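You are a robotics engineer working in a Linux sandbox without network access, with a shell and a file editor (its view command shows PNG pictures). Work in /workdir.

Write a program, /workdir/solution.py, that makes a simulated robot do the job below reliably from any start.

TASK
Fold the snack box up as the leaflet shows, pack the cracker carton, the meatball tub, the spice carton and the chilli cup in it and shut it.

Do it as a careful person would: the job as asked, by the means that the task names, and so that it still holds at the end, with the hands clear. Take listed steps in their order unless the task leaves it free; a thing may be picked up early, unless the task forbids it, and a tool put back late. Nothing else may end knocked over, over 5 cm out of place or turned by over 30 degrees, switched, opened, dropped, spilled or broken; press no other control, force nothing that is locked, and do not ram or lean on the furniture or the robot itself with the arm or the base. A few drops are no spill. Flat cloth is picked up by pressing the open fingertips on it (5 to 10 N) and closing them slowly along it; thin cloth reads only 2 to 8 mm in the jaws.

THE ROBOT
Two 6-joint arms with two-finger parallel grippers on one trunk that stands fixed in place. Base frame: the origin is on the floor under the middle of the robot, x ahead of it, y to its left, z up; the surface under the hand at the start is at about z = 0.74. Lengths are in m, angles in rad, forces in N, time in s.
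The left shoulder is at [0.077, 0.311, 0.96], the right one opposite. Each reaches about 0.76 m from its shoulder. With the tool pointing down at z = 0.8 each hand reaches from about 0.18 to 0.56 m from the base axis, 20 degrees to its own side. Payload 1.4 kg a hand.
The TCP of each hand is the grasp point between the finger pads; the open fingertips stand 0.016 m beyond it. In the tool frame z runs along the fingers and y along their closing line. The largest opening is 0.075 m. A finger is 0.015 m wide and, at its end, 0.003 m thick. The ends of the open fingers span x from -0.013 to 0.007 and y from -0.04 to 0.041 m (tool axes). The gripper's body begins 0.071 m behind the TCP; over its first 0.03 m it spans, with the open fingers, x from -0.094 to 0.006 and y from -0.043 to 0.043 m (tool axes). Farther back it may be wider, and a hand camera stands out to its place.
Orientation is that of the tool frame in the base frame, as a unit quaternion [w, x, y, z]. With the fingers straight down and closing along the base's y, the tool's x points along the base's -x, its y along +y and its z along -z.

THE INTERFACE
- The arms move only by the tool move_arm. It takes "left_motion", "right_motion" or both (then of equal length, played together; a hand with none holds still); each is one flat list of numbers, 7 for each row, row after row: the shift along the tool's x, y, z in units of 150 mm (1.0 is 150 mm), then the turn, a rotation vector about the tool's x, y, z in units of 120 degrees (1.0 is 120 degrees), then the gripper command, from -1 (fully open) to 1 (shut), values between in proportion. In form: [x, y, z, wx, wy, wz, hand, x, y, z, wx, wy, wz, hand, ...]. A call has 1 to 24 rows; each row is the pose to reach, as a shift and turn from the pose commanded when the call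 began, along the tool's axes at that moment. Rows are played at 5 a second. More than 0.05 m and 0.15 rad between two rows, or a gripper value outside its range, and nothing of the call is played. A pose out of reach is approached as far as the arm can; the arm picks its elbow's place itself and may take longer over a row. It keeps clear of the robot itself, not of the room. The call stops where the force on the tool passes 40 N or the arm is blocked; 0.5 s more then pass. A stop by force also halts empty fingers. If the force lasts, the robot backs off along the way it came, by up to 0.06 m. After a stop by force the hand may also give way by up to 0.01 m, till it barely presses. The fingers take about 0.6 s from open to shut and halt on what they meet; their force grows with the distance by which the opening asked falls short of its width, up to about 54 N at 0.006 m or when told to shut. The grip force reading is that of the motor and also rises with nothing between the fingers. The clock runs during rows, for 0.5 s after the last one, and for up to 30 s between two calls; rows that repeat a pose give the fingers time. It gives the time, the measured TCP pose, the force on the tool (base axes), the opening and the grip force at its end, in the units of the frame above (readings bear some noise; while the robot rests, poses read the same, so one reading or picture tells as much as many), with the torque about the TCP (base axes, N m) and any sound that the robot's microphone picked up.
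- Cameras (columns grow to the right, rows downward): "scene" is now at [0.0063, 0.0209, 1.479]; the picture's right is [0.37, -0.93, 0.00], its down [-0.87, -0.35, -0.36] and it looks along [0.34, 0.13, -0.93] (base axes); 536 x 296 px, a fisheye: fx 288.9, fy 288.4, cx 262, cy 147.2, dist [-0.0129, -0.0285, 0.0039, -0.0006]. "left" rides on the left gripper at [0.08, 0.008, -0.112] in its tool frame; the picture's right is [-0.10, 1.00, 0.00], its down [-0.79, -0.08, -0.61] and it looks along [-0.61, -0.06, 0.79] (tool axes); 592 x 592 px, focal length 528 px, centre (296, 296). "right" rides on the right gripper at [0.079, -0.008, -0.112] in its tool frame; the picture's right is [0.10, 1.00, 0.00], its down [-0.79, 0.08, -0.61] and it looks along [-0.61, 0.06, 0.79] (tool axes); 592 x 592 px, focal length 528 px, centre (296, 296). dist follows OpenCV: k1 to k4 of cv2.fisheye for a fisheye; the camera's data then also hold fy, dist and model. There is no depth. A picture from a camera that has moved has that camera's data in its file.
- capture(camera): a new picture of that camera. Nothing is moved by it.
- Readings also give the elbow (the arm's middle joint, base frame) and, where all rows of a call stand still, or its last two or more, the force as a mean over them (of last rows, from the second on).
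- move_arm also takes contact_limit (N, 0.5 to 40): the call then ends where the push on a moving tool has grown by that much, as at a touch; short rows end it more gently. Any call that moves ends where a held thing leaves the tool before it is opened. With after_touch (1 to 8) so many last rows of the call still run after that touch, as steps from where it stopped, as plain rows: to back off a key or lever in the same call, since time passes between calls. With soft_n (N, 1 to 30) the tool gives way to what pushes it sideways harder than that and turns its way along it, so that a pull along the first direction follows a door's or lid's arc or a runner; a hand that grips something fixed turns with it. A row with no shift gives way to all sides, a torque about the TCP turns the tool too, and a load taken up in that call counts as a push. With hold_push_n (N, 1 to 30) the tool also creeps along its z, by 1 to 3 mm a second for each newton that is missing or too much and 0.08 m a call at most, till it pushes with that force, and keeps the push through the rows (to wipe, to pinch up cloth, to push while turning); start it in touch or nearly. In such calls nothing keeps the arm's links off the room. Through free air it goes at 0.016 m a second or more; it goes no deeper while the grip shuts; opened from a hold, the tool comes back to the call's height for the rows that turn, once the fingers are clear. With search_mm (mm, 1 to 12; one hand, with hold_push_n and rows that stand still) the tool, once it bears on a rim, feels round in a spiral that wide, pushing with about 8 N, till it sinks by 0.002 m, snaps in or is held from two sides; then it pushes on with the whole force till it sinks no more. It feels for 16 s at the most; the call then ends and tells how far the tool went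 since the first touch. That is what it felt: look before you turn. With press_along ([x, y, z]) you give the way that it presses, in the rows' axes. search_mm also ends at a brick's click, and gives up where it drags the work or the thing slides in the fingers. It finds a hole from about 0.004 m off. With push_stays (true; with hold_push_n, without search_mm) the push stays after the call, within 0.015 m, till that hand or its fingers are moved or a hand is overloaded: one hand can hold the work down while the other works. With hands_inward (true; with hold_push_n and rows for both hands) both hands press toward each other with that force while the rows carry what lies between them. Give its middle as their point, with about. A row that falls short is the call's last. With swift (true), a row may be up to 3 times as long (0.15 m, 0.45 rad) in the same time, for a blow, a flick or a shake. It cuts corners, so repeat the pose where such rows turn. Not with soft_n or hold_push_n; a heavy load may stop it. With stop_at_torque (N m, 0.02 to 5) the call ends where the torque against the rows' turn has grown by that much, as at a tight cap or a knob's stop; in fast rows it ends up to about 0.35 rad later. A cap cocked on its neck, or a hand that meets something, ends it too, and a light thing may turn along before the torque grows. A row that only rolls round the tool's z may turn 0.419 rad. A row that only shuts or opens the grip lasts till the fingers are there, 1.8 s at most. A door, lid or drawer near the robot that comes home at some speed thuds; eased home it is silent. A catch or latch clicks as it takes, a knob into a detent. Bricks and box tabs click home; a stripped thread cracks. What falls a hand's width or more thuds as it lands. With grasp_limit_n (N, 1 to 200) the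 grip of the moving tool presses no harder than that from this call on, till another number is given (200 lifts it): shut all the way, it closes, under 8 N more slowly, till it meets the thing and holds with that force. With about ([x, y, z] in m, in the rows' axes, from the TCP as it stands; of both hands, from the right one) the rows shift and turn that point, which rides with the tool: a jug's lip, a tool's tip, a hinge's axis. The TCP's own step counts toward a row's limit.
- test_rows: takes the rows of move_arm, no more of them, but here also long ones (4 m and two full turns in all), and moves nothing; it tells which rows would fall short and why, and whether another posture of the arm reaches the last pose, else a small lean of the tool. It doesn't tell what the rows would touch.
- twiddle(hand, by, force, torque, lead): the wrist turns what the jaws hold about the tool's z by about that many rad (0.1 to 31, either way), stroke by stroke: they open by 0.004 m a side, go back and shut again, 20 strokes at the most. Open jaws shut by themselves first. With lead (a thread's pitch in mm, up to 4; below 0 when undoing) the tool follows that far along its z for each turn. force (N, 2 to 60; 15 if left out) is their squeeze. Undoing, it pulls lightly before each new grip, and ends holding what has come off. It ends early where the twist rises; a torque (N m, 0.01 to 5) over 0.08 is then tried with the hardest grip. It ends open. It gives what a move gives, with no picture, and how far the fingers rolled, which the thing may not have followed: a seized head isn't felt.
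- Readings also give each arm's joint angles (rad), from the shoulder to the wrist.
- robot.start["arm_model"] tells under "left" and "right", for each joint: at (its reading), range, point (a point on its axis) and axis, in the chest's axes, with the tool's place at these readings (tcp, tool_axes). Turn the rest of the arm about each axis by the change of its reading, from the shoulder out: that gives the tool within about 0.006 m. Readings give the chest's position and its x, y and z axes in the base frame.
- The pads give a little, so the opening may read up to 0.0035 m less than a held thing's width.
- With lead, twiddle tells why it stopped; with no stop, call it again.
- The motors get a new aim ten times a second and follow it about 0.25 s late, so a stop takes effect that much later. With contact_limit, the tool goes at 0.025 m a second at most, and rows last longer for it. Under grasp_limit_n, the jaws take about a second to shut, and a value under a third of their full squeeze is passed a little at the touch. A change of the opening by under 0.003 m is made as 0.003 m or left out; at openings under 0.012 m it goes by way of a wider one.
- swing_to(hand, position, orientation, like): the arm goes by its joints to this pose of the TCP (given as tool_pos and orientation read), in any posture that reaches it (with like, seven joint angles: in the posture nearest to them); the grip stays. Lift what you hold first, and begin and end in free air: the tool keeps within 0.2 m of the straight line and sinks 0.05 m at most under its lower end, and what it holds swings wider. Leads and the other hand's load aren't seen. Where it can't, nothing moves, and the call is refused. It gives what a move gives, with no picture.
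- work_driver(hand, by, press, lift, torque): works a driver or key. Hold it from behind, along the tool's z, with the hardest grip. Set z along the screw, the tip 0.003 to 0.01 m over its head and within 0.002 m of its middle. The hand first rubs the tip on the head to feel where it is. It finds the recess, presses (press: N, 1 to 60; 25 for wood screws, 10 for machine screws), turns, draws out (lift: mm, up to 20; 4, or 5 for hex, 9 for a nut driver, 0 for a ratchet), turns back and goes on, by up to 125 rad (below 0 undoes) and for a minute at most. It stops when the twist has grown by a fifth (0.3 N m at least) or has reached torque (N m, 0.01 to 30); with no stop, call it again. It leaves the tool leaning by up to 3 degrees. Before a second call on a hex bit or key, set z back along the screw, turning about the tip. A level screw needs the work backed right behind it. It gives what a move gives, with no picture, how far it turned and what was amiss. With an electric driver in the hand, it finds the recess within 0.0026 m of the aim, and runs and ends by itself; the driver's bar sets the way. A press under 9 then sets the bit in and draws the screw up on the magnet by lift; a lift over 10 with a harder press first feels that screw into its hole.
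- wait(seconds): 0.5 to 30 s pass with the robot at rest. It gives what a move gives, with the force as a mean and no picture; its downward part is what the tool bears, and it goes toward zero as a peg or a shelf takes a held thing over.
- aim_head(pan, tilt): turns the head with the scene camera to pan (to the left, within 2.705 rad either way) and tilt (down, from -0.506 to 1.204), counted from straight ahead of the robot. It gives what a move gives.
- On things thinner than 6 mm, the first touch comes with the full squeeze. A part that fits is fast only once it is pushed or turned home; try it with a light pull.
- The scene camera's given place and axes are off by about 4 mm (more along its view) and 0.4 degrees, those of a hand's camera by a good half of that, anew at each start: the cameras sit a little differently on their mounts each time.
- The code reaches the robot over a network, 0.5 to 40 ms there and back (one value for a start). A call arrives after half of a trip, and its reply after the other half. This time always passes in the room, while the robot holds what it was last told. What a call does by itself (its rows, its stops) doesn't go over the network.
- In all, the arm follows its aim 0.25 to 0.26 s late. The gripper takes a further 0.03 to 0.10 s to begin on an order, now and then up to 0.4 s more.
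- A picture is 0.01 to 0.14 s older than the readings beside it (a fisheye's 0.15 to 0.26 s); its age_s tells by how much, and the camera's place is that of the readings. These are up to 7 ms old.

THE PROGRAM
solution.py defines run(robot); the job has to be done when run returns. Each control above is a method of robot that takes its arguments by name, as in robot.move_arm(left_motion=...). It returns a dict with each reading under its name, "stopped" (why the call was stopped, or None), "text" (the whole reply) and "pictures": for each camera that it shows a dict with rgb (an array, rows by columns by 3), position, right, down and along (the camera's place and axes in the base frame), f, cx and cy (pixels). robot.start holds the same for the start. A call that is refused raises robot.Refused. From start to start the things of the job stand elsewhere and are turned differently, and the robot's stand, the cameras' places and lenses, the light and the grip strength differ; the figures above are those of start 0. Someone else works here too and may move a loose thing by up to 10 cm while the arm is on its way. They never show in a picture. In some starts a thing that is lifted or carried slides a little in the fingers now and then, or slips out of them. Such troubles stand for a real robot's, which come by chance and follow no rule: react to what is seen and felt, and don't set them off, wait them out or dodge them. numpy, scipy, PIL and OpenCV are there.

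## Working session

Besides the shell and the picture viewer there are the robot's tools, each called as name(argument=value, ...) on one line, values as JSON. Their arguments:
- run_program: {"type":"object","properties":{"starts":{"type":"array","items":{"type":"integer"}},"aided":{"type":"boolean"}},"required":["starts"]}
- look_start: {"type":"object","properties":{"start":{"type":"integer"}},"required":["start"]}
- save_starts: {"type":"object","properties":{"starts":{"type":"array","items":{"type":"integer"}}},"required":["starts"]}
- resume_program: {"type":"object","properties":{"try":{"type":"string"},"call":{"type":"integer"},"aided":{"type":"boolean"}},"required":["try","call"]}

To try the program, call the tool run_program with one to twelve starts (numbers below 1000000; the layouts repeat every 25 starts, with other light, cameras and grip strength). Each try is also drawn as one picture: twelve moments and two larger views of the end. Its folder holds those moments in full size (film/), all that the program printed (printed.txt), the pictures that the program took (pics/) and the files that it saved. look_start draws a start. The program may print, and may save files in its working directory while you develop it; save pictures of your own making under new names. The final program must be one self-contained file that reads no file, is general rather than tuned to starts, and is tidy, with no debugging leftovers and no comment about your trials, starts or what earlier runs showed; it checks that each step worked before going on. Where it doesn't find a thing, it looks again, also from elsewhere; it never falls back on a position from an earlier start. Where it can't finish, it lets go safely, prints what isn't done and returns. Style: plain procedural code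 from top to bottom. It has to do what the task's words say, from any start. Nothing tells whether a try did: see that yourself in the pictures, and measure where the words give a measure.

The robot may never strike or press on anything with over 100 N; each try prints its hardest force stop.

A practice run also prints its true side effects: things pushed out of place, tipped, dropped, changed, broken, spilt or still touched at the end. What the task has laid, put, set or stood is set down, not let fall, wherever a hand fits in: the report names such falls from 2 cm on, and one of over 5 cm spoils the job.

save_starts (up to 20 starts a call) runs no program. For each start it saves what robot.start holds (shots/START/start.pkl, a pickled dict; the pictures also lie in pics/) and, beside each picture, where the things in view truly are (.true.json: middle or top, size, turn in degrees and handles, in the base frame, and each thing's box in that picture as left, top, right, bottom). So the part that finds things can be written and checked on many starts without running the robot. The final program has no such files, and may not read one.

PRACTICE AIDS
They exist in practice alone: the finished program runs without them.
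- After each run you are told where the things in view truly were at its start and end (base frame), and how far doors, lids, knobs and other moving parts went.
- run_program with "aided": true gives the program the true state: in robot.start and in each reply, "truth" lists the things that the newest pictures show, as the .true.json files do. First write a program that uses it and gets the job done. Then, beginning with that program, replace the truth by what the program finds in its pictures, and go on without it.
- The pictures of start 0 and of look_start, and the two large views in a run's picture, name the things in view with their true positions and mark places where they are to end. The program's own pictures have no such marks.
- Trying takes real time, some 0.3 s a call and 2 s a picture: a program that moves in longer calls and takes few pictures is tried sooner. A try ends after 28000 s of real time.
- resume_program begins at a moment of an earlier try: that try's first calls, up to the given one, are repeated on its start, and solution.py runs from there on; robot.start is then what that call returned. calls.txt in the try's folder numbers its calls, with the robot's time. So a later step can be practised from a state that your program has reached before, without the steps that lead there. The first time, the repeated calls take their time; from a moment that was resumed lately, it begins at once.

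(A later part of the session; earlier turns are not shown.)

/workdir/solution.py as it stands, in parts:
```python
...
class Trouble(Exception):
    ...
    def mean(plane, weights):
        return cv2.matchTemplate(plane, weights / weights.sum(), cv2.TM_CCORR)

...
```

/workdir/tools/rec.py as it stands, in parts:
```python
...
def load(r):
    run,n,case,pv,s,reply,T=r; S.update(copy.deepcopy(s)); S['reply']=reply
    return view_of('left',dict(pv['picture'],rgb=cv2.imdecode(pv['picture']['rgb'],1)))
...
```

```bash
cd /workdir && grep -n '"edge"\|edge=' solution.py | head -30; sed -n '/^# -* the job/,$p' solution.py | head -330
```

```text
1203:            S["edge"], S["board"] = find_table_edge(view), find_board(view)
1393:    taking = [min(comfort(goal), (step is slide) * (goal["tip"][0] - S["edge"] - 15) / 100) for step, _, goal, _, _ in handles()]
1848:        middles[:, 0] = np.maximum(middles[:, 0], S["edge"] + 20)
2173:        low[0] = max(low[0], S["edge"] + 162)
# ------------------------------------------------------------------ the job

# For each stage of the work: between which places (x, y, yaw) the box is to stand, and how far it then reaches toward the board.
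STATIONS = {"near side": ((385, -255, -5), (410, -215, 5), 225), "far side": ((360, -255, -5), (400, -215, 5), 225),
            "roll": ((355, -215, -5), (390, -185, 5), 118), "back": ((355, -235, -5), (390, -195, 5), 105),
            "far wing": ((363, -215, -23), (387, -185, -13), 105), "near wing": ((413, -205, -8), (437, -175, 2), 105),
            "packing": ((360, -175, -3), (385, -145, 10), 97), "shutting": ((345, -205, -8), (415, -130, 14), 85)}


def station(stage):
    """The limits of the box's place at a stage of the work: in the hands' reach, on the table, clear of board and leaflet."""
    low, high = np.array(STATIONS[stage][:2], float)
    high[1] = min(high[1], S["board"][:, 1].min() - STATIONS[stage][2])
    low[1] = min(low[1], high[1] - 25)
    if stage == "near side":
        low[0] = max(low[0], S["edge"] + 162)
        high[0] = low[0] + 28
    high[0] = np.clip(S["things"]["leaflet"][:, 0].min() - 160, low[0] + 16, high[0])
    return low, high


def free_hands():
    """Let go with both hands, last with the one that holds the box down."""
    for hand in sorted(HANDS, key=lambda hand: -S["aim"][hand]["force"][2]):
        try:
            let_go(hand)
        except Trouble as trouble:
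            print("While letting go:", trouble)


def attempt(panels, step, *arguments):
    """Do a step that moves the box or these panels, free the hands if it goes wrong, and see what came of it."""
    before = dict(S["angles"])
    try:
        step(*arguments)
    except Trouble as trouble:
        print("Trying again:", trouble)
        free_hands()
    look([name for name in CREASES if name in panels or abs(S["angles"][name] - before[name]) > 10], before)


def bring_to(stage):
    """Move the box till it stands where this stage wants it; each try allows for what the last one missed."""
    low, high = station(stage)
    target = middle = (low + high) / 2
    for tries in range(7):
        leeway = max(4 * (stage == S["stage"]), tries) * vec(3, 3, 1)
        if (S["box"] > low - leeway).all() and (S["box"] < high + leeway).all():
            S["stage"] = stage
            return
        attempt([], shift_box, target)
        miss = target - S["box"]
        target = middle + 0.7 * miss * (abs(miss) < (25, 25, 8)).all()
    raise Trouble("the box could not be moved to where it can be worked on")


def fold(panel, least, stage, step, *arguments):
    """Repeat a step till the panel stands at the least angle."""
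    for _ in range(4):
        if S["angles"][panel] < least:
            if stage:
                bring_to(stage)
            attempt([panel], step, *arguments)
    if S["angles"][panel] < least:
        raise Trouble("the " + panel + " does not stay folded")


def learn_hands(count):
    """Calibrate both hands on the flat blank, and once more if the blank was moved meanwhile."""
    for _ in range(4):
        find_box([S["angles"]])
        was, errors = S["box"], {camera: known.copy() for camera, known in S["errors"].items()}
        try:
            for hand in HANDS:
                calibrate(hand, count)
                park()
            find_box([S["angles"]])
            if (abs(S["box"] - was) < (2.5, 2.5, 1)).all():
                S["calibrated"] = True
                return
        except Trouble as trouble:
            print("Trying again:", trouble)
        S["errors"] = errors
    raise Trouble("the hands' cameras could not be calibrated")


def get_ready():
    survey()
    learn_hands(6)
    bring_to("near side")
    learn_hands(11)


def fold_wings(least):
    for end in ENDS:
        fold(end + " wing", 42, end + " wing", turn_wing, end)
        fold(end + " wing", least, end + " wing", flatten_wing, end)


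def fold_sides(slack=0):
    for end in ("near", "far"):
        fold(end + " side", 13, end + " side", lift_side, end)
        fold(end + " side", 70 - slack, end + " side", raise_side, end)
    for end in ENDS:
        fold(end + " front ear", 68 - slack, "far side", turn_front_ear, end)


def fold_up():
    """The leaflet's steps, in its order, up to the open box."""
    fold_sides()
    for _ in range(8):
        if not is_rolled():
            fold_sides(15)
        if S["angles"]["front wall"] < 30:
            bring_to("far side")
            attempt(["front wall"], raise_front_wall)
        elif not (is_rolled() and S["seated"]):
            bring_to("roll")
            attempt(ROLLED, reseat_tabs if is_rolled() else roll_front_wall)
    if not is_rolled():
        raise Trouble("the front wall does not stay rolled")
    S["angles"].update({end + panel: 90 for end in ENDS for panel in (" side", " front ear")})
    for end in ENDS:
        fold(end + " back ear", 60, "back", turn_back_ear, end)
        fold(end + " back ear", 84, "back", flatten_back_ear, end)
    fold("back wall", 15, "back", raise_back_wall)
    fold("lid", 28, "back", raise_lid)
    fold_wings(87)
    fold("flap", 45, "near wing", turn_flap)


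def pack(name):
    """Bring a good into the box, unless it is seen there already; one that may have fallen in is set down anew."""
    troubled = False
    for tries in range(9):
        try:
            if troubled or not locate(name):
                if not seek(name):
                    break
                if not locate(name):
                    continue
            if is_packed(name) and (tries > 4 or not troubled):
                return
            if tries < 8:
                transfer(name)
            troubled = False
        except Trouble as trouble:
            print("Trying again:", trouble)
            troubled = True
            free_hands()
            look()
            bring_to("packing")
    raise Trouble("the " + name + " is not seen in the box")


def pack_goods():
    """Pack the goods one by one, then see that they all still stand as they should."""
    bring_to("packing")
    find_goods()
    for name in [*GOODS, *GOODS]:
        pack(name)
    park()


def shut_box():
    """Shut the lid and see that it is down and stays so."""
    for _ in range(5):
        if S["angles"]["back wall"] < 65:
            fold_wings(84)
            bring_to("shutting")
        fold("flap", 40, None, turn_flap)
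        S["home"] = False
        attempt(SHUT, press_lid if is_shut() else shut_lid)
        if S["home"] and is_shut() and lid_covers_goods():
            return
    raise Trouble("the lid does not stay shut")


def run(robot):
    """Do the job stage by stage; where that can't be done, let go and tell what is left."""
    to_do = {"finding the box": get_ready, "folding it up": fold_up, "packing the goods": pack_goods, "shutting it": shut_box}
    try:
        begin(robot)
        for stage in list(to_do):
            to_do[stage]()
            del to_do[stage]
        print("The box is folded, packed and shut.")
        park()
    except Exception as trouble:
        free_hands()
        print("Stopped because", trouble, "- not done:", ", ".join(to_do) or "parking the arms")
```

View /workdir/runs/135_start106/film.png

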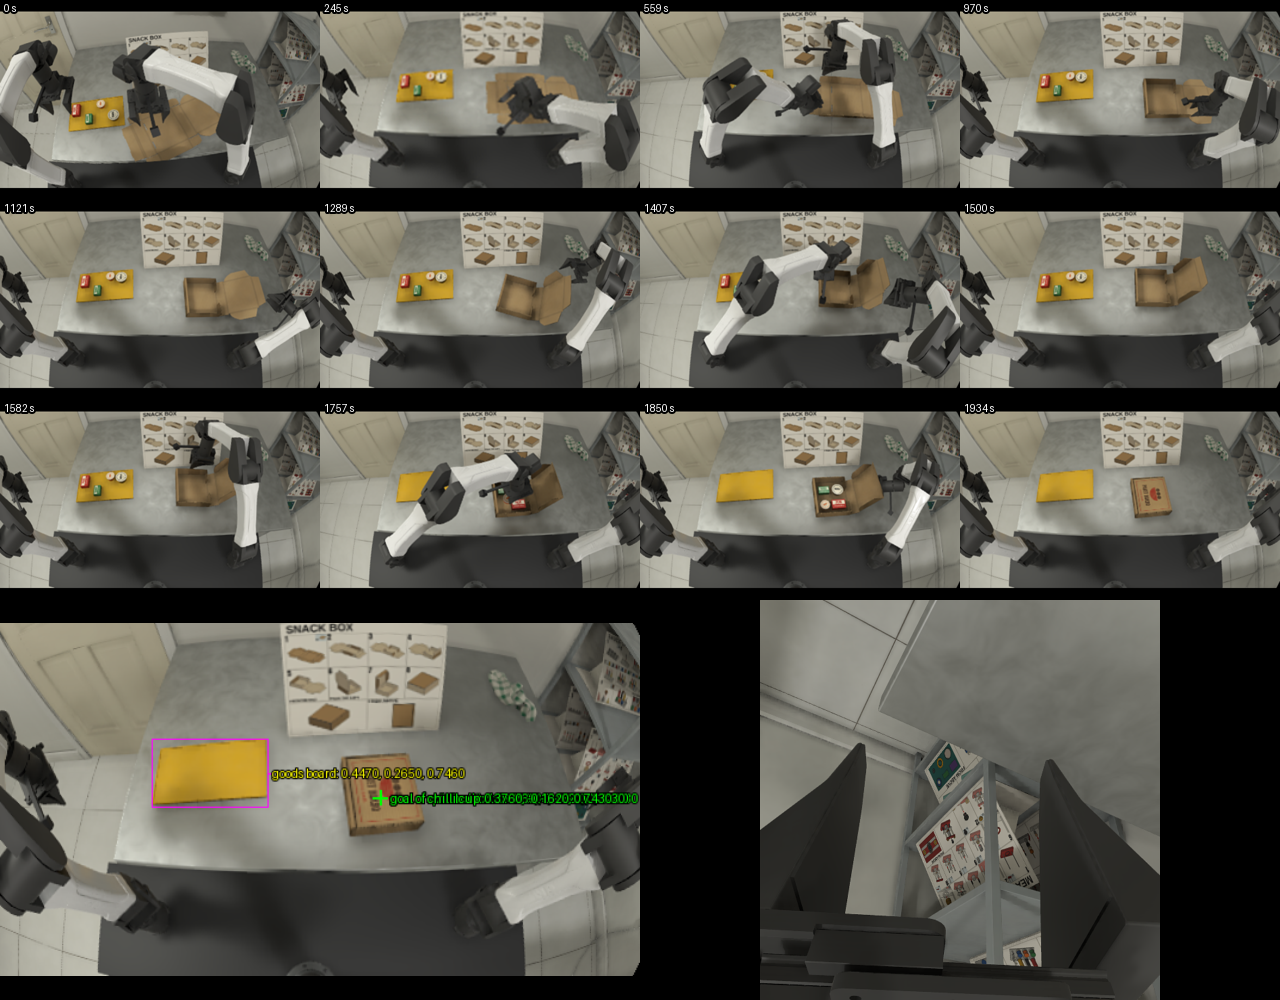

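```bash
cd /workdir && grep -n "swing_to" solution.py; sed -n '/^def resync/,/^def [a-z]*(/p' solution.py | head -5; sed -n 372,520p solution.py; grep -n swing_to runs/135_start107/calls.txt
```

```text
220:        call("swing_to", hand=hand, position=S["reply"][hand + "_tool_pos"], orientation=S["reply"][hand + "_orientation"])
    """Tool axes with the gripper's body leant toward a bearing; at roll 0 the +y finger is on that side."""
    return rot(Z, toward) @ rot(Y, by) @ rot(Z, roll - 90) @ DOWN


def begin(robot):
    """Note how the cameras sit on the hands and take the arms over as they stand."""
    S.update(robot=robot, reply=robot.start, clicks=0, sent={}, aim={}, mount={}, lens={}, things={}, goods={}, missed=[])
    S.update(calibrated=False, looks=0, stage=None, seated=False, home=False)
    S["errors"] = {"left": USUAL_ERRORS.copy(), "right": USUAL_ERRORS.copy(), "scene": np.zeros(24)}
    for hand in HANDS:
        (place, axes), (tcp, tool) = picture_pose(robot.start["pictures"][hand]), read_pose(hand)
        S["mount"][hand] = (place - tcp) @ tool, tool.T @ axes
        S["lens"][hand] = {key: robot.start["pictures"][hand][key] for key in ("f", "cx", "cy")}
    S["lag"] = {hand: USUAL_LAG.copy() for hand in HANDS}
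    S["sense"] = {hand: np.zeros(6) for hand in HANDS}
    for hand in HANDS:
        adopt(hand, OPEN)


# ------------------------------------------------------------------ the box

BASE_X, BASE_Y = 91.5, 81.5
EAR_Y, WALL_Y, TOP_Y = 78.2, 130.6, 137.5
WING_X, FLAP_Y = 87.0, 284.0
TABLE, CARD = 740, 3


def mirrored(half):
    return half + [(-x, y) for x, y in half[::-1]]


def panel_table():
    """name: parent, a point of its crease, the way it extends when flat, its outline in the flat blank."""
    table = {
        "base": (None, (0, 0), (0, 1), mirrored([(BASE_X, BASE_Y), (BASE_X, -BASE_Y)])),
        "front wall": ("base", (0, BASE_Y), (0, 1), mirrored([(92.9, WALL_Y), (92.9, BASE_Y)])),
        "wall top": ("front wall", (0, WALL_Y), (0, 1), mirrored([(88.5, TOP_Y), (88.9, WALL_Y)])),
        "inner wall": ("wall top", (0, TOP_Y), (0, 1), mirrored(
            [(34, 183.5), (35, 186.5), (67.5, 186.5), (68.5, 183.5), (85.7, 183.5), (88.5, TOP_Y)])),
        "back wall": ("base", (0, -BASE_Y), (0, -1), mirrored([(BASE_X, -BASE_Y), (BASE_X, -WALL_Y)])),
        "lid": ("back wall", (0, -WALL_Y), (0, -1), mirrored([(WING_X, -WALL_Y), (WING_X, -FLAP_Y)])),
        "flap": ("lid", (0, -FLAP_Y), (0, -1), mirrored([(82.1, -FLAP_Y), (70.4, -324.7)])),
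    }
    for end, s in ENDS.items():
        for name, parent, crease, out, outline in (
                (" side", "base", (BASE_X, 0), (1, 0),
                 [(BASE_X, EAR_Y), (140.4, EAR_Y), (140.4, -EAR_Y), (BASE_X, -EAR_Y)]),
                (" front ear", end + " side", (0, EAR_Y), (0, 1),
                 [(94.7, EAR_Y), (94.7, 137.3), (128.4, 137.3), (138.5, 117.1), (138.4, EAR_Y)]),
                (" back ear", end + " side", (0, -EAR_Y), (0, -1),
                 [(138.4, -EAR_Y), (138.5, -115), (128.4, -135.1), (94.6, -135.1), (94.6, -EAR_Y)]),
                (" wing", "lid", (WING_X, 0), (1, 0),
                 [(WING_X, -137.1), (99.3, -141), (110.3, -152), (119.3, -165.6), (127.8, -182.5), (127.8, -261.5),
                  (WING_X, -277.5)])):
            table[end + name] = (parent, (s * crease[0], crease[1]), (s * out[0], out[1]),
                                 [(s * x, y) for x, y in outline[::s]])
    return table


ENDS = {"far": 1, "near": -1}
PANELS = panel_table()
CREASES = list(PANELS)[1:]
ROLLED = {"front wall": 90, "wall top": 81, "inner wall": 98}
SHUT = {"back wall": 88, "lid": 94, "flap": 85}


def family(name):
    """The panel and all that hang on it."""
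    return [name] + [member for child in CREASES if PANELS[child][0] == name for member in family(child)]


def curled(curl):
    """How the two creases of the front wall's roll share this angle when nothing presses on them."""
    top = np.interp(curl, (0, 80), (0, 54))
    return {"wall top": top, "inner wall": curl - top}


def is_rolled():
    return bool(S["angles"]["inner wall"] > 90)


def is_shut():
    return S["angles"]["back wall"] > 80 and S["angles"]["back wall"] + S["angles"]["lid"] > 170


def is_locked(name):
    return is_rolled() and (name in ROLLED or "front ear" in name)


def panel_frames(angles):
    """For each panel, the turn and shift that take the flat blank's points to their place in the box frame."""
    frames = {"base": (np.eye(3), np.zeros(3))}
    for name in CREASES:
        parent, crease, out, _ = PANELS[name]
        turn, shift = frames[parent]
        fold, pivot = rot(np.cross([*out, 0], Z), angles[name]), vec(*crease, CARD / 2)
        frames[name] = turn @ fold, shift + turn @ (pivot - fold @ pivot)
    return frames


def on_panel(name, point, changes=None):
    """Box-frame place of a point of the flat blank, as the box stands or with some angles changed."""
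    turn, shift = panel_frames({**S["angles"], **(changes or {})})[name]
    return turn @ np.array(point, float) + shift


def from_box(points):
    x, y, yaw = S["box"]
    return vec(x, y, TABLE) + np.array(points, float) @ rot(Z, yaw).T


def to_box(points):
    x, y, yaw = S["box"]
    return (points - vec(x, y, TABLE)) @ rot(Z, yaw)


def at(tip, axes, width=0, finger=0, force=(0, 0, 0), squeeze=0):
    """An aim given in the box frame."""
    turn = rot(Z, S["box"][2])
    return aim(from_box(tip), turn @ axes, width, finger, turn @ vec(*force), squeeze)


def moved(goal, by, **changes):
    """The aim shifted in the box frame."""
    return dict(goal, tip=goal["tip"] + rot(Z, S["box"][2]) @ vec(*by), **changes)


def tilted(x, y):
    """Tool axes leant toward +x and +y by these angles, the jaws closing along y."""
    along = -unit(vec(np.tan(np.radians(x)), np.tan(np.radians(y)), 1))
    return facing(along, np.cross(along, unit(np.cross(Y, along))))


def facing(along, closing):
    """Tool axes from the direction of the fingers and that of the +y finger."""
    return np.c_[np.cross(closing, along), closing, along]


def pinching(grip, changes=None, width=2, force=(0, 0, 0)):
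    """The aim that has the jaws round a panel; at the card's own width they pinch it.

    grip: the panel and, on the flat blank, the fingertips' place, their bearing and whether the +y finger is on top.
    """
    name, point, pointing, upper = grip
    turn, shift = panel_frames({**S["angles"], **(changes or {})})[name]
    tip, axes = turn @ vec(*point, CARD / 2) + shift, turn @ facing(heading(pointing), upper * Z)
    return at(tip, axes, width, 0, force, 4 * (width == 2))


1:1 0.8 s swing_to
2:2 1.5 s swing_to
385:385 789.4 s swing_to
386:386 790.6 s swing_to
```

```bash
cd /workdir && sed -n '/^def transfer/,/^# ---/p' solution.py | head -60; grep -n "^def " solution.py | sed -n '95,175p'
```

```text
def transfer(name):
    """Take an upright good from where it was seen to its place in the box."""
    pick, put, packed = plan_transfer(name)
    place, closing = S["goods"][name], pick["axes"][:, 1]
    come_to(pick)
    seen = sight(snap("left"), name, place, 20, place[2] + vec(-12, 0, 12), 0.4)
    if seen is None or np.linalg.norm((seen - place) * [1, 1, not is_round(name)]) > 10:
        raise Trouble("the " + name + " is not where it was")
    pick["tip"] += closing * (closing[:2] @ (seen - place)[:2])
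    move("left", [moved(opened(pick), z * Z) for z in (30, 0)], step=10, rest=1)
    take_along(name, pick, put, 5 if is_round(name) else 9)
    S["goods"][name] = packed


def stand_up(name, middle, axes):
    """Take a good that lies so and stand it on a free spot of the board."""
    S["goods"][name] = vec(*middle[:2], 0)
    pick, put = plan_righting(name, middle, axes)
    come_to(pick)
    move("left", [backed(opened(pick), far) for far in (45, 0)], step=10, rest=1)
    take_along(name, pick, put, 11)


def seek(name):
    """Search everywhere for a good that may have fallen or been moved, and stand it up. Tells whether it was found."""
    for near in places_to_search(name):
        S["goods"][name] = vec(*near[:2], 0)
        sightings = locate(name, 2)
        pose = sightings < 2 and trace(name)
        if pose:
            stand_up(name, *pose)
        if pose or sightings:
            return True
    return False


# ------------------------------------------------------------------ shutting
955:def snap_from(hand, goal):
966:def support(views, among=None, afresh=True):
975:def register(view):
986:def calibrate(hand, count):
1004:def agreement(views):
1010:def place_knobs():
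1014:def doubt(name, doubtful):
1020:def angle_knobs(doubtful):
1024:def steady(doubtful):
1030:def place_box(view, folds, others=()):
1046:def remember(view):
1053:def find_box(folds, others=()):
1061:def choose(views, guesses, spread):
1070:def scan(views, name, spread):
1082:def fit_box(views, doubtful):
1101:def measure(views, doubtful, hands):
1117:def lid_folds():
1123:def look(doubtful=(), before=None):
1144:def brightness(view):
1148:def find_table_edge(view):
1160:def leaflet_points(x, y, yaw, across, up):
1164:def find_leaflet(view):
1179:def find_board(view):
1188:def board_points(height):
1193:def survey():
1214:def box_in_place():
1224:def arrive(hand, goal):
1233:def press(hand, spot, axes, down, inward=0.0):
1244:def ease(hand, goal):
1249:def reaching(spot, toward, by, roll=0):
1255:def hold_front():
1260:def hold_wall_top():
1265:def hold_under_lid():
1270:def hold_wall():
1279:def let_go(hand):
1291:def with_box(place):
1300:def hooked(ear, tip, tilt, width, which, down=0.0, squeeze=0):
1306:def beside_ear(ear, out, z, down=0):
1310:def catch_ear(ear, hold=None):
1337:def slide(ear, place):
1346:def side_grip(end, y=0, leaning=0, height=25):
1351:def take(grip, force, room=45, opening=30, hold=None):
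1364:def carry(grip, place):
1371:def handles():
1384:def shift_box(place):
1410:def lift_side(end):
1424:def raise_side(end):
1460:def crease(grip, peak, hold, giving=None):
1476:def flatten(name, spot, along, slant, flip, away, hold):
1509:def turn_front_ear(end):
1516:def raise_front_wall():
1545:def roll_front_wall():
1575:def reseat_tabs():
1583:def seat_tabs():
1606:def turn_back_ear(end):
1611:def flatten_back_ear(end):
1616:def raise_back_wall():
1631:def raise_lid():
1648:def turn_wing(end):
1653:def flatten_wing(end):
1658:def turn_flap():
1673:def is_round(name):
1677:def likeness(name, yaw, step, blur, sheen):
1695:def match_good(view, name, middle, reach, floor, yaws):
1726:def floor_at(place):
1732:def sight(view, name, near, reach, yaws=range(0, 360, 10), least=0.57):
1739:def find_goods(lost=None):
1750:def views_of(place, count, steep):
1764:def locate(name, wanted=1):
1777:def good_points(name):
1785:def is_packed(name):
1799:def skin(name):
1815:def clear_of_box(view):
1824:def evidence(view, name):
1836:def fit_solid(views, name, near, reach, count=1500):
1863:def trace(name):
1874:def places_to_search(name):
1889:def round_good(place, toward, by, width):
1895:def grips(name):
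1901:def margins(name, width):
1914:def carrying(pick, put):
```

```bash
cd /workdir && sed -n 140,262p solution.py; sed -n 1516,1605p solution.py; sed -n '/^def take_along/,/^def transfer/p' solution.py; sed -n 372,386p runs/135_start107/calls.txt
```

```text
# ------------------------------------------------------------------ moving
#
# An aim tells where a fingertip is to be: the middle between the fingertips (finger 0), or the
# inner edge of the one on the tool's +y or -y side (finger 1 or -1), and with what force it pushes.
# The jaws are told to shut by squeeze beyond the width that they are expected to have.


def aim(tip, axes, width=0, finger=0, force=(0, 0, 0), squeeze=0):
    return {"tip": vec(*tip), "axes": axes, "width": width, "finger": finger, "force": vec(*force), "squeeze": squeeze}


def tip_offset(width, finger):
    return vec(0, finger * width / 2, FINGER_END)


def tcp_of(goal):
    return goal["tip"] - goal["axes"] @ tip_offset(goal["width"], goal["finger"])


def joints_for(hand, goal):
    return true_joints(hand, tcp_of(goal), goal["axes"])


def spare(hand, goal):
    """How far (rad) the arm stays from its limits at this aim."""
    q = joints_for(hand, goal)
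    return min((q - JOINT_LOW).min(), (JOINT_HIGH - q).min(), (q[2] - JOINT_LOW[2]) / 2)


def read_pose(hand):
    w, *xyz = S["reply"][hand + "_orientation"]
    return 1000 * vec(*S["reply"][hand + "_tool_pos"]), Rotation.from_quat([*xyz, w]).as_matrix()


def read_joints(hand):
    return joints_at(hand, *read_pose(hand))


def read_width(hand):
    return 1000 * S["reply"][hand + "_gripper_width"]


def read_tip(hand, finger=0):
    tcp, axes = true_pose(hand, read_joints(hand))
    return tcp + axes @ tip_offset(read_width(hand), finger)


def leverage(hand, q, width, finger):
    """Joint torques per newton at the fingertip."""
    points, axes, _, tcp, tool = links(hand, q)
    return np.cross(axes, tcp + tool @ tip_offset(width, finger) - points) / 1000


def read_push(hand, finger=0):
    """The force that the fingertip exerts, from how far the soft joints trail their command."""
    q, trust = read_joints(hand), vec(1, 0.7, 1, 8, 8, 8)
    torques = STIFFNESS * (joints_at(hand, *S["sent"][hand]) - S["sense"][hand] * S["lag"][hand] - q)
    return np.linalg.lstsq(leverage(hand, q, read_width(hand), finger) * trust[:, None], torques * trust, rcond=None)[0]


def call(name, **arguments):
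    """Use one of the robot's controls and keep its readings."""
    try:
        reply = getattr(S["robot"], name)(**arguments)
    except S["robot"].Refused as refusal:
        raise Trouble(name + " was refused: " + str(refusal)) from refusal
    if "left_tool_pos" in reply:
        S["reply"] = reply
        S["clicks"] += "".join(re.findall(r"heard:.*", reply["text"])).count("click")
    return reply


def adopt(hand, width):
    """Make the pose at which the arm stands its command."""
    S["sent"][hand], S["sense"][hand] = read_pose(hand), np.zeros(6)
    tcp, axes = true_pose(hand, read_joints(hand))
    S["aim"][hand] = aim(tcp + FINGER_END * axes[:, 2], axes, width)
    try:
        call("swing_to", hand=hand, position=S["reply"][hand + "_tool_pos"], orientation=S["reply"][hand + "_orientation"])
    except Trouble:
        pass


def steps(start, goals, step, turn):
    """The aims from start through the goals, at most step and turn apart."""
    way = []
    for goal in goals:
        first = tcp_of(start) + start["axes"] @ tip_offset(start["width"], goal["finger"])
        about = unspin(start["axes"].T @ goal["axes"])
        far = max(np.linalg.norm(goal["tip"] - first), np.linalg.norm(tcp_of(goal) - tcp_of(start)))
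        pushed = np.linalg.norm(goal["force"] - start["force"])
        count = int(np.ceil(max(far / step, np.degrees(np.linalg.norm(about)) / turn, pushed / 5, 0.01) - 1e-3))
        for t in np.arange(1, count + 1) / count:
            way.append(aim(first + t * (goal["tip"] - first), start["axes"] @ spin(t * about),
                           start["width"] + t * (goal["width"] - start["width"]), goal["finger"],
                           start["force"] + t * (goal["force"] - start["force"]), goal["squeeze"]))
        start = goal
    return way


def nearest_joints(hand, goal):
    """Joint angles for an aim; where the wrist is at its end, the fingertip keeps its place and the tool its lean less."""
    q = joints_for(hand, goal)
    while ((q < JOINT_LOW) | (q > JOINT_HIGH))[3:].any():
        q[3:] += np.clip(np.clip(q, JOINT_LOW + 1e-3, JOINT_HIGH - 1e-3) - q, -0.03, 0.03)[3:]
        tcp, axes = true_pose(hand, q)
        miss = goal["tip"] - tcp - axes @ tip_offset(goal["width"], goal["finger"])
        q[:3] += np.linalg.lstsq(1000 * leverage(hand, q, goal["width"], goal["finger"])[:3].T, miss, rcond=0.1)[0]
    return q


def commands(hand, way):
    """Tool poses to command along the way, led on by what friction and the wanted force take from the joints."""
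    poses, before = [], read_joints(hand)
    most = MOST_SHIFT - np.clip(np.linalg.norm(true_pose(hand, before)[0] - tcp_of(S["aim"][hand])) - 5, 0, 30)
    for goal in way:
        q = nearest_joints(hand, goal)
        S["sense"][hand] = np.clip(S["sense"][hand] + (q - before) / vec(1, 1, 1, 2, 2, 2) / 0.0006, -1, 1)
        load = leverage(hand, q, goal["width"], goal["finger"]) @ goal["force"] / STIFFNESS
        load /= max(1, np.linalg.norm(links(hand, q + load)[3] - links(hand, q)[3]) / most)
        while abs(load).max() > 0.005 and trunk_room(hand, q + load, goal["width"]) < 12:
def raise_front_wall():
    """The right hand tips the box, the left fingers slip under the inner wall's edge and push the front wall up."""
    grip = side_grip("far", -50, -22)
    take(grip, 40)
    held, pivot, tipping = S["aim"]["right"], from_box([0, -324, 0]), rot(rot(Z, S["box"][2]) @ X, 5)
    move("right", [dict(held, tip=pivot + tipping @ (held["tip"] - pivot) + 6 * Z, axes=tipping @ held["axes"])], step=10)
    set_jaws("left", 0)
    swing("left", at((0, 212, 60), tilted(-30, 42)))
    move("left", [at((0, 205, 20), tilted(-30, 42))], step=10)
    move("left", [at((0, 166, 12), tilted(-30, 42))], step=5)
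    for goal in steps(S["aim"]["right"], [held], 8, 5):
        move("right", [goal])
        if read_push("right")[2] < -3.5 or read_width("right") < 1:
            raise Trouble("the box has slipped in the jaws")
    move("right", [pinching(grip, {"far side": 84}, force=-14 * Z)], step=10)

    def on_arc(angle, radius, by, inward):
        out, up = rot(X, angle) @ Y, rot(X, angle) @ Z
        return at(BASE_Y * Y + radius * out, tilted(-30, by), force=2 * up - inward * out)

    arc = ((8, 88, 42, 0.8), (26, 84, 42, 0.8), (47, 78, 40, 0.6), (65, 75, 36, 0.3), (80, 74, 33, 0), (98, 75, 30, 0))
    play(braced("left", steps(S["aim"]["left"], [on_arc(*values) for values in arc], 7, 5.5)))
    shove("left", [on_arc(*arc[-1])], 4)
    move("left", [dict(on_arc(angle, 75, by, 0), force=0 * Z) for angle, by in ((80, 33), (60, 42), (45, 42))], step=10)
    move("left", [at((0, 175, 65), tilted(-30, 42))])
    S["angles"].update({"front wall": 48, **curled(15)})
    let_go("right")


def roll_front_wall():
    """Stand the front wall up and roll the inner wall down into the box; rocking it lets the ears slide in behind it."""
    grip, now = side_grip("far", -50, -22), S["angles"]

    def rolling(wall, curl, off=0):
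        slope = wall + curl
        folds = {"front wall": wall, "wall top": min(90, 0.85 * curl), "inner wall": curl - min(90, 0.85 * curl)}
        tip, inside = (on_panel("inner wall", (0, 174, z - off), folds) for z in (-1, 0))
        by, width, force = (np.interp(slope, (60, 105, 118, 135, 150, 165, 180, 195), values) for values in (
            (42, 28, 28, 22, 16, 10, 5, 0), (0, 0, 5, 25, 45, 55, 55, 50), (1, 2, 3, 3, 5, 5, 6, 4)))
        return at(tip, tilted(-30, by), width, -1, (off == 0) * force * (inside - tip))

    wall, curl = now["front wall"], min(105, now["wall top"] + now["inner wall"])
    take(grip, 40)
    move("right", [pinching(grip, {"far side": 84}, force=-14 * Z)], step=10)
    arrive("left", rolling(wall, curl, 40))
    move("left", [rolling(wall, curl, 5)], step=10)
    shove("left", [rolling(angle, curl) for angle in np.linspace(wall, 90, 6)], 5)
    move("right", [pinching(grip, {"far side": 89}, force=-16 * Z)], step=10)
    for angle in np.linspace(curl, 88, 6)[1:]:
        shove("left", [rolling(90, angle)], 9)
    for angle, force in ((80, 1.5), (92, 3), (100, 4)) * (4 if curl < 40 else 7):
        play(braced("left", [dict(rolling(90, angle), force=force * unit(rolling(90, angle)["force"]))] * 2))
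    shove("left", [rolling(90, 105)], 9)
    S["angles"].update(ROLLED)
    for z, width, force in ((36, 44, 5), (28, 39, 4), (18, 35, 4), (7, 31, 1)):
        shove("left", [at((0, 83 - width, z), tilted(-30, 0), width, -1, -force * Z)], 12, close=3)
    seat_tabs()


def reseat_tabs():
    take(side_grip("far", -50, -22), 40)
    move("right", [dict(S["aim"]["right"], force=-16 * Z)])
    arrive("left", at((0, 78, 80), tilted(-30, 0), 30))
    move("left", [at((0, 78, 8), tilted(-30, 0), 30)], step=15)
    seat_tabs()


def seat_tabs():
    """Shut the jaws on the rolled wall, draw its inner half down and press on its top till both tabs click into their slots."""
    axes, heard = tilted(-30, 0), S["clicks"]
    for _ in range(4):
        if read_width("left") > 11:
            move("left", [at((0, 82, 7), axes, 9, 1, -Z, 9)], rest=5, grasp_limit_n=50)
    if read_width("left") > 11:
        raise Trouble("the inner wall does not lie against the front wall")
    for width, squeeze in ((9, 9), (13, 0), (17, 0)):
        play(braced("left", [at((0, 73, 10), axes, width, -1, (0, 5, -5), squeeze)] * 2))
    play(braced("left", steps(S["aim"]["left"], [at((0, 66, 10), axes, 24, -1)], 3, 5)))
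    move("left", [at((0, 78, 75), axes, 24)])
    set_jaws("left", 0)
    goal = at((0, 75, 53), tilted(-20, 10))
    move("left", [moved(goal, 15 * Z)])
    for force in (8, 14, 22):
        if force == 8 or S["clicks"] < heard + 2:
            move("left", [goal, dict(goal, force=-force * Z)][force > 8:], step=5, rest=2)
    S["seated"] = S["clicks"] >= heard + 2
    let_go("left")
    let_go("right")


def take_along(name, pick, put, slack):
    """Close the jaws on a good, to within the slack of its width, carry it and set it down; else it is put back."""
    span = pick["width"]
    pick, put = (dict(goal, squeeze=span) for goal in (pick, put))
    move("left", [pick], rest=9, grasp_limit_n=GRIP_FORCE)
    if not -slack < read_width("left") - span < 3:
        raise Trouble("the jaws did not close on the " + name)
    try:
        move("left", carrying(pick, put), step=20, rest=2, persist=0)
        if read_width("left") < span - slack - 5:
            raise Trouble("the " + name + " slipped out")
        if not box_in_place():
            raise Trouble("the box is not where it was")
    except Trouble:
        if read_width("left") > span - slack - 5:
            move("left", carrying(pick, put)[1::-1], step=20, persist=0)
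            set_down(pick)
        raise
    finally:
        S["goods"][name] = vec(*read_tip("left")[:2], 0)
    set_down(put)


def transfer(name):
372 775.3 s move_arm
373 776.2 s move_arm
374 777.4 s move_arm
375 778.3 s move_arm
376 779.3 s move_arm
377 780.4 s move_arm
378 781.4 s move_arm
379 782.3 s move_arm
380 783.6 s move_arm
381 784.8 s move_arm
382 785.6 s move_arm
383 786.8 s move_arm
384 788.1 s move_arm
385 789.4 s swing_to
386 790.6 s swing_to
```

```bash
cd /workdir && sed -n 262,368p solution.py; sed -n '/^def set_down/,/^def take_along/p' solution.py
```

```text
        while abs(load).max() > 0.005 and trunk_room(hand, q + load, goal["width"]) < 12:
            load *= 0.9
        poses.append(links(hand, np.clip(q + S["sense"][hand] * S["lag"][hand] + load, JOINT_LOW, JOINT_HIGH))[3:])
        before = q
    return poses


def play(ways, persist=3, **options):
    """Take one or both hands along ways of equal length; up to persist times they go on after a slip in the jaws."""
    poses = {hand: [S["sent"][hand]] + commands(hand, way) for hand, way in ways.items()}
    rows, places = [], []
    for i in range(len(next(iter(ways.values())))):
        legs = {hand: (p[i + 1][0] - p[i][0], unspin(p[i][1].T @ p[i + 1][1])) for hand, p in poses.items()}
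        count = 1 + int(max(max(np.linalg.norm(shift) / 48, np.linalg.norm(about) / 0.145) for shift, about in legs.values()))
        for t in np.arange(1, count + 1) / count:
            places.append(i)
            rows.append({hand: (poses[hand][i][0] + t * shift, poses[hand][i][1] @ spin(t * about), ways[hand][i])
                         for hand, (shift, about) in legs.items()})
    for first in range(0, len(rows), 24):
        motions = {hand + "_motion": [] for hand in ways}
        for row in rows[first:first + 24]:
            for hand, (tcp, axes, goal) in row.items():
                origin, frame = S["sent"][hand]
                grip = np.clip(1 - 2 * (goal["width"] - goal["squeeze"]) / OPEN, -1, 1)
                shift, turn = (tcp - origin) @ frame / 150, np.degrees(unspin(frame.T @ axes)) / 120
                motions[hand + "_motion"] += vec(*shift, *turn, grip).tolist()
        reply = call("move_arm", **motions, **options)
        stopped = reply["stopped"] or ("out of reach" if "out of reach" in reply["text"] else None)
        if stopped:
            where = re.search(r"stopped in row (\d+)", reply["text"])
            last = first + (int(where[1]) if where else len(rows[first:first + 24])) - 1
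            recover({hand: goal for hand, (_, _, goal) in rows[min(last, len(rows) - 1)].items()})
            if persist and "left the tool" in reply["text"]:
                return play({hand: way[places[min(last, len(rows) - 1)]:] for hand, way in ways.items()}, persist - 1, **options)
            raise Trouble("the " + " or ".join(ways) + " arm stopped: " + stopped)
        for hand, (tcp, axes, goal) in row.items():
            S["sent"][hand], S["aim"][hand] = (tcp, axes), goal


def recover(reached):
    """A stop takes the load off both hands; the one that had no part in it bears on again."""
    bearing_on = {hand: [goal] for hand, goal in S["aim"].items() if hand not in reached and goal["force"].any()}
    for hand in HANDS:
        goal = reached.get(hand, S["aim"][hand])
        adopt(hand, goal["width"] - goal["squeeze"])
    if bearing_on:
        play(bearing_on)


def move(hand, goals, step=25, turn=5.5, rest=0, **options):
    way = steps(S["aim"][hand], goals, step, turn)
    play({hand: way + way[-1:] * rest}, **options)


def set_jaws(hand, width):
    move(hand, [dict(S["aim"][hand], width=width, squeeze=0)], rest=2)


def backed(goal, by, **changes):
    """The aim drawn back along the fingers."""
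    return dict(goal, tip=goal["tip"] - by * goal["axes"][:, 2], **changes)


def across(v, goal):
    """What is left of v beside the direction in which the aim pushes."""
    return v - unit(goal["force"]) * (v @ unit(goal["force"]))


def work(ways, firm=6, close=2):
    """Take the soft arms along their ways against what they meet, step by step.

    Each hand pushes as its aim says and, across that, with up to firm more to keep to its way.
    """
    for left in range(len(next(iter(ways.values()))), 0, -1):
        goals = {hand: way[-left] for hand, way in ways.items()}
        for _ in range(4):
            extra = {hand: across(read_push(hand, goal["finger"]), goal) for hand, goal in goals.items()}
            play({hand: [dict(goal, force=goal["force"] + unit(extra[hand]) * min(firm, np.linalg.norm(extra[hand])))]
                  for hand, goal in goals.items()})
            miss = max(np.linalg.norm(across(read_tip(hand, goal["finger"]) - goal["tip"], goal)) for hand, goal in goals.items())
            if miss < (close if left == 1 else 6):
                break
        S["aim"].update(goals)
        if miss > 14:
            raise Trouble("something is in the " + " or ".join(ways) + " hand's way")


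def braced(hand, way):
    """Ways for both hands; the other one stays where it holds the box and takes up half of this one's level push."""
    holding = S["aim"][OTHER[hand]]
    own = holding.get("own force", holding["force"])
    return {hand: way, OTHER[hand]: [{**holding, "own force": own, "force": own - goal["force"] * [0.5, 0.5, 0]} for goal in way]}


def shove(hand, goals, most, close=4):
    """Push along each aim's force, harder and harder till the fingertip gets there."""
    need = np.linalg.norm(goals[0]["force"])
    for goal in goals:
        along = unit(goal["force"])
        for _ in range(4):
            play(braced(hand, [dict(goal, force=need * along)]))
            miss = (goal["tip"] - read_tip(hand, goal["finger"])) @ along
            need = np.clip(need + 0.2 * miss, 0.01, most)
            if miss < close:
                break
        if miss > 14:
            raise Trouble("what the " + hand + " hand pushes does not give way")
def set_down(goal):
    """Lower the held good to this aim and let go of it."""
    move("left", [moved(goal, 12 * Z)], step=12, persist=0)
    move("left", [moved(goal, -1.5 * Z, force=-0.7 * Z)], step=4, rest=1, persist=0)
    loose = opened(dict(goal, tip=read_tip("left")), 8)
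    move("left", [loose], rest=2)
    move("left", [moved(loose, 20 * Z), moved(loose, 68 * Z)], step=14)


def take_along(name, pick, put, slack):
```

```bash
cd /workdir && grep -n -B4 -A3 "except Trouble\|except (Trouble\|except Exception" solution.py | sed -n 1,170p; python - <<'EOF'
import json, importlib.util, numpy as np, glob
from PIL import Image
import cv2
# near table edge vs the box's near wall, from the last scene picture of the closest cases
for run,s,bx,by,yaw in (("134",93,.374,-.16,5),("134",96,.376,-.152,6),("135",105,.373,-.151,4),("135",108,.365,-.152,4),("135",110,.379,-.153,4)):
    f=sorted(glob.glob(f'runs/{run}_start{s}/pics/*scene.png'), key=lambda p:int(p.split('/')[-1].split('_')[0]))[-1]
    try: j=json.load(open(f[:-4]+'.json'))
    except Exception as e: print(s,e); continue
    im=np.array(Image.open(f).convert('L')).astype(float)
    K=np.array([[j['f'],0,j['cx']],[0,j.get('fy',j['f']),j['cy']],[0,0,1]]); D=np.array(j['dist'])
    R=np.array([j['right'],j['down'],j['along']]); P=np.array(j['position'])
    xs=np.arange(.24,.34,.001); prof=[]
    for x in xs:
        pts=np.array([[x,y,.74] for y in (-.36,-.34,-.32,-.30,-.28,-.04,-.02,0)])
        uv=cv2.fisheye.projectPoints(((pts-P)@R.T)[None],np.zeros(3),np.zeros(3),K,D)[0][0]
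        prof.append(np.mean(cv2.remap(im.astype(np.float32),uv[None,:,0].astype(np.float32),uv[None,:,1].astype(np.float32),cv2.INTER_LINEAR)))
    g=np.gradient(prof); e=xs[np.argmax(g)]
    print(s,'edge x %.3f'%e,'box nearest corner x %.3f'%(bx-.093*np.cos(np.radians(yaw))-.082*np.sin(np.radians(yaw))))
EOF
```

```text
217-    tcp, axes = true_pose(hand, read_joints(hand))
218-    S["aim"][hand] = aim(tcp + FINGER_END * axes[:, 2], axes, width)
219-    try:
220-        call("swing_to", hand=hand, position=S["reply"][hand + "_tool_pos"], orientation=S["reply"][hand + "_orientation"])
221:    except Trouble:
222-        pass
223-
224-
--
957-    if read_width(hand) < OPEN - 3:
958-        set_jaws(hand, OPEN)
959-    try:
960-        swing(hand, goal, rest=3)
961:    except Trouble:
962-        return None
963-    return snap(hand)
964-
--
2015-        if read_width("left") < span - slack - 5:
2016-            raise Trouble("the " + name + " slipped out")
2017-        if not box_in_place():
2018-            raise Trouble("the box is not where it was")
2019:    except Trouble:
2020-        if read_width("left") > span - slack - 5:
2021-            move("left", carrying(pick, put)[1::-1], step=20, persist=0)
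2022-            set_down(pick)
--
2180-    """Let go with both hands, last with the one that holds the box down."""
2181-    for hand in sorted(HANDS, key=lambda hand: -S["aim"][hand]["force"][2]):
2182-        try:
2183-            let_go(hand)
2184:        except Trouble as trouble:
2185-            print("While letting go:", trouble)
2186-
2187-
--
2189-    """Do a step that moves the box or these panels, free the hands if it goes wrong, and see what came of it."""
2190-    before = dict(S["angles"])
2191-    try:
2192-        step(*arguments)
2193:    except Trouble as trouble:
2194-        print("Trying again:", trouble)
2195-        free_hands()
2196-    look([name for name in CREASES if name in panels or abs(S["angles"][name] - before[name]) > 10], before)
--
2234-            find_box([S["angles"]])
2235-            if (abs(S["box"] - was) < (2.5, 2.5, 1)).all():
2236-                S["calibrated"] = True
2237-                return
2238:        except Trouble as trouble:
2239-            print("Trying again:", trouble)
2240-        S["errors"] = errors
2241-    raise Trouble("the hands' cameras could not be calibrated")
--
2300-                return
2301-            if tries < 8:
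2302-                transfer(name)
2303-            troubled = False
2304:        except Trouble as trouble:
2305-            print("Trying again:", trouble)
2306-            troubled = True
2307-            free_hands()
--
2342-            to_do[stage]()
2343-            del to_do[stage]
2344-        print("The box is folded, packed and shut.")
2345-        park()
2346:    except Exception as trouble:
2347-        free_hands()
2348-        print("Stopped because", trouble, "- not done:", ", ".join(to_do) or "parking the arms")
93 edge x 0.299 box nearest corner x 0.274
96 edge x 0.295 box nearest corner x 0.275
105 edge x 0.296 box nearest corner x 0.275
108 edge x 0.302 box nearest corner x 0.267
110 edge x 0.294 box nearest corner x 0.281
```

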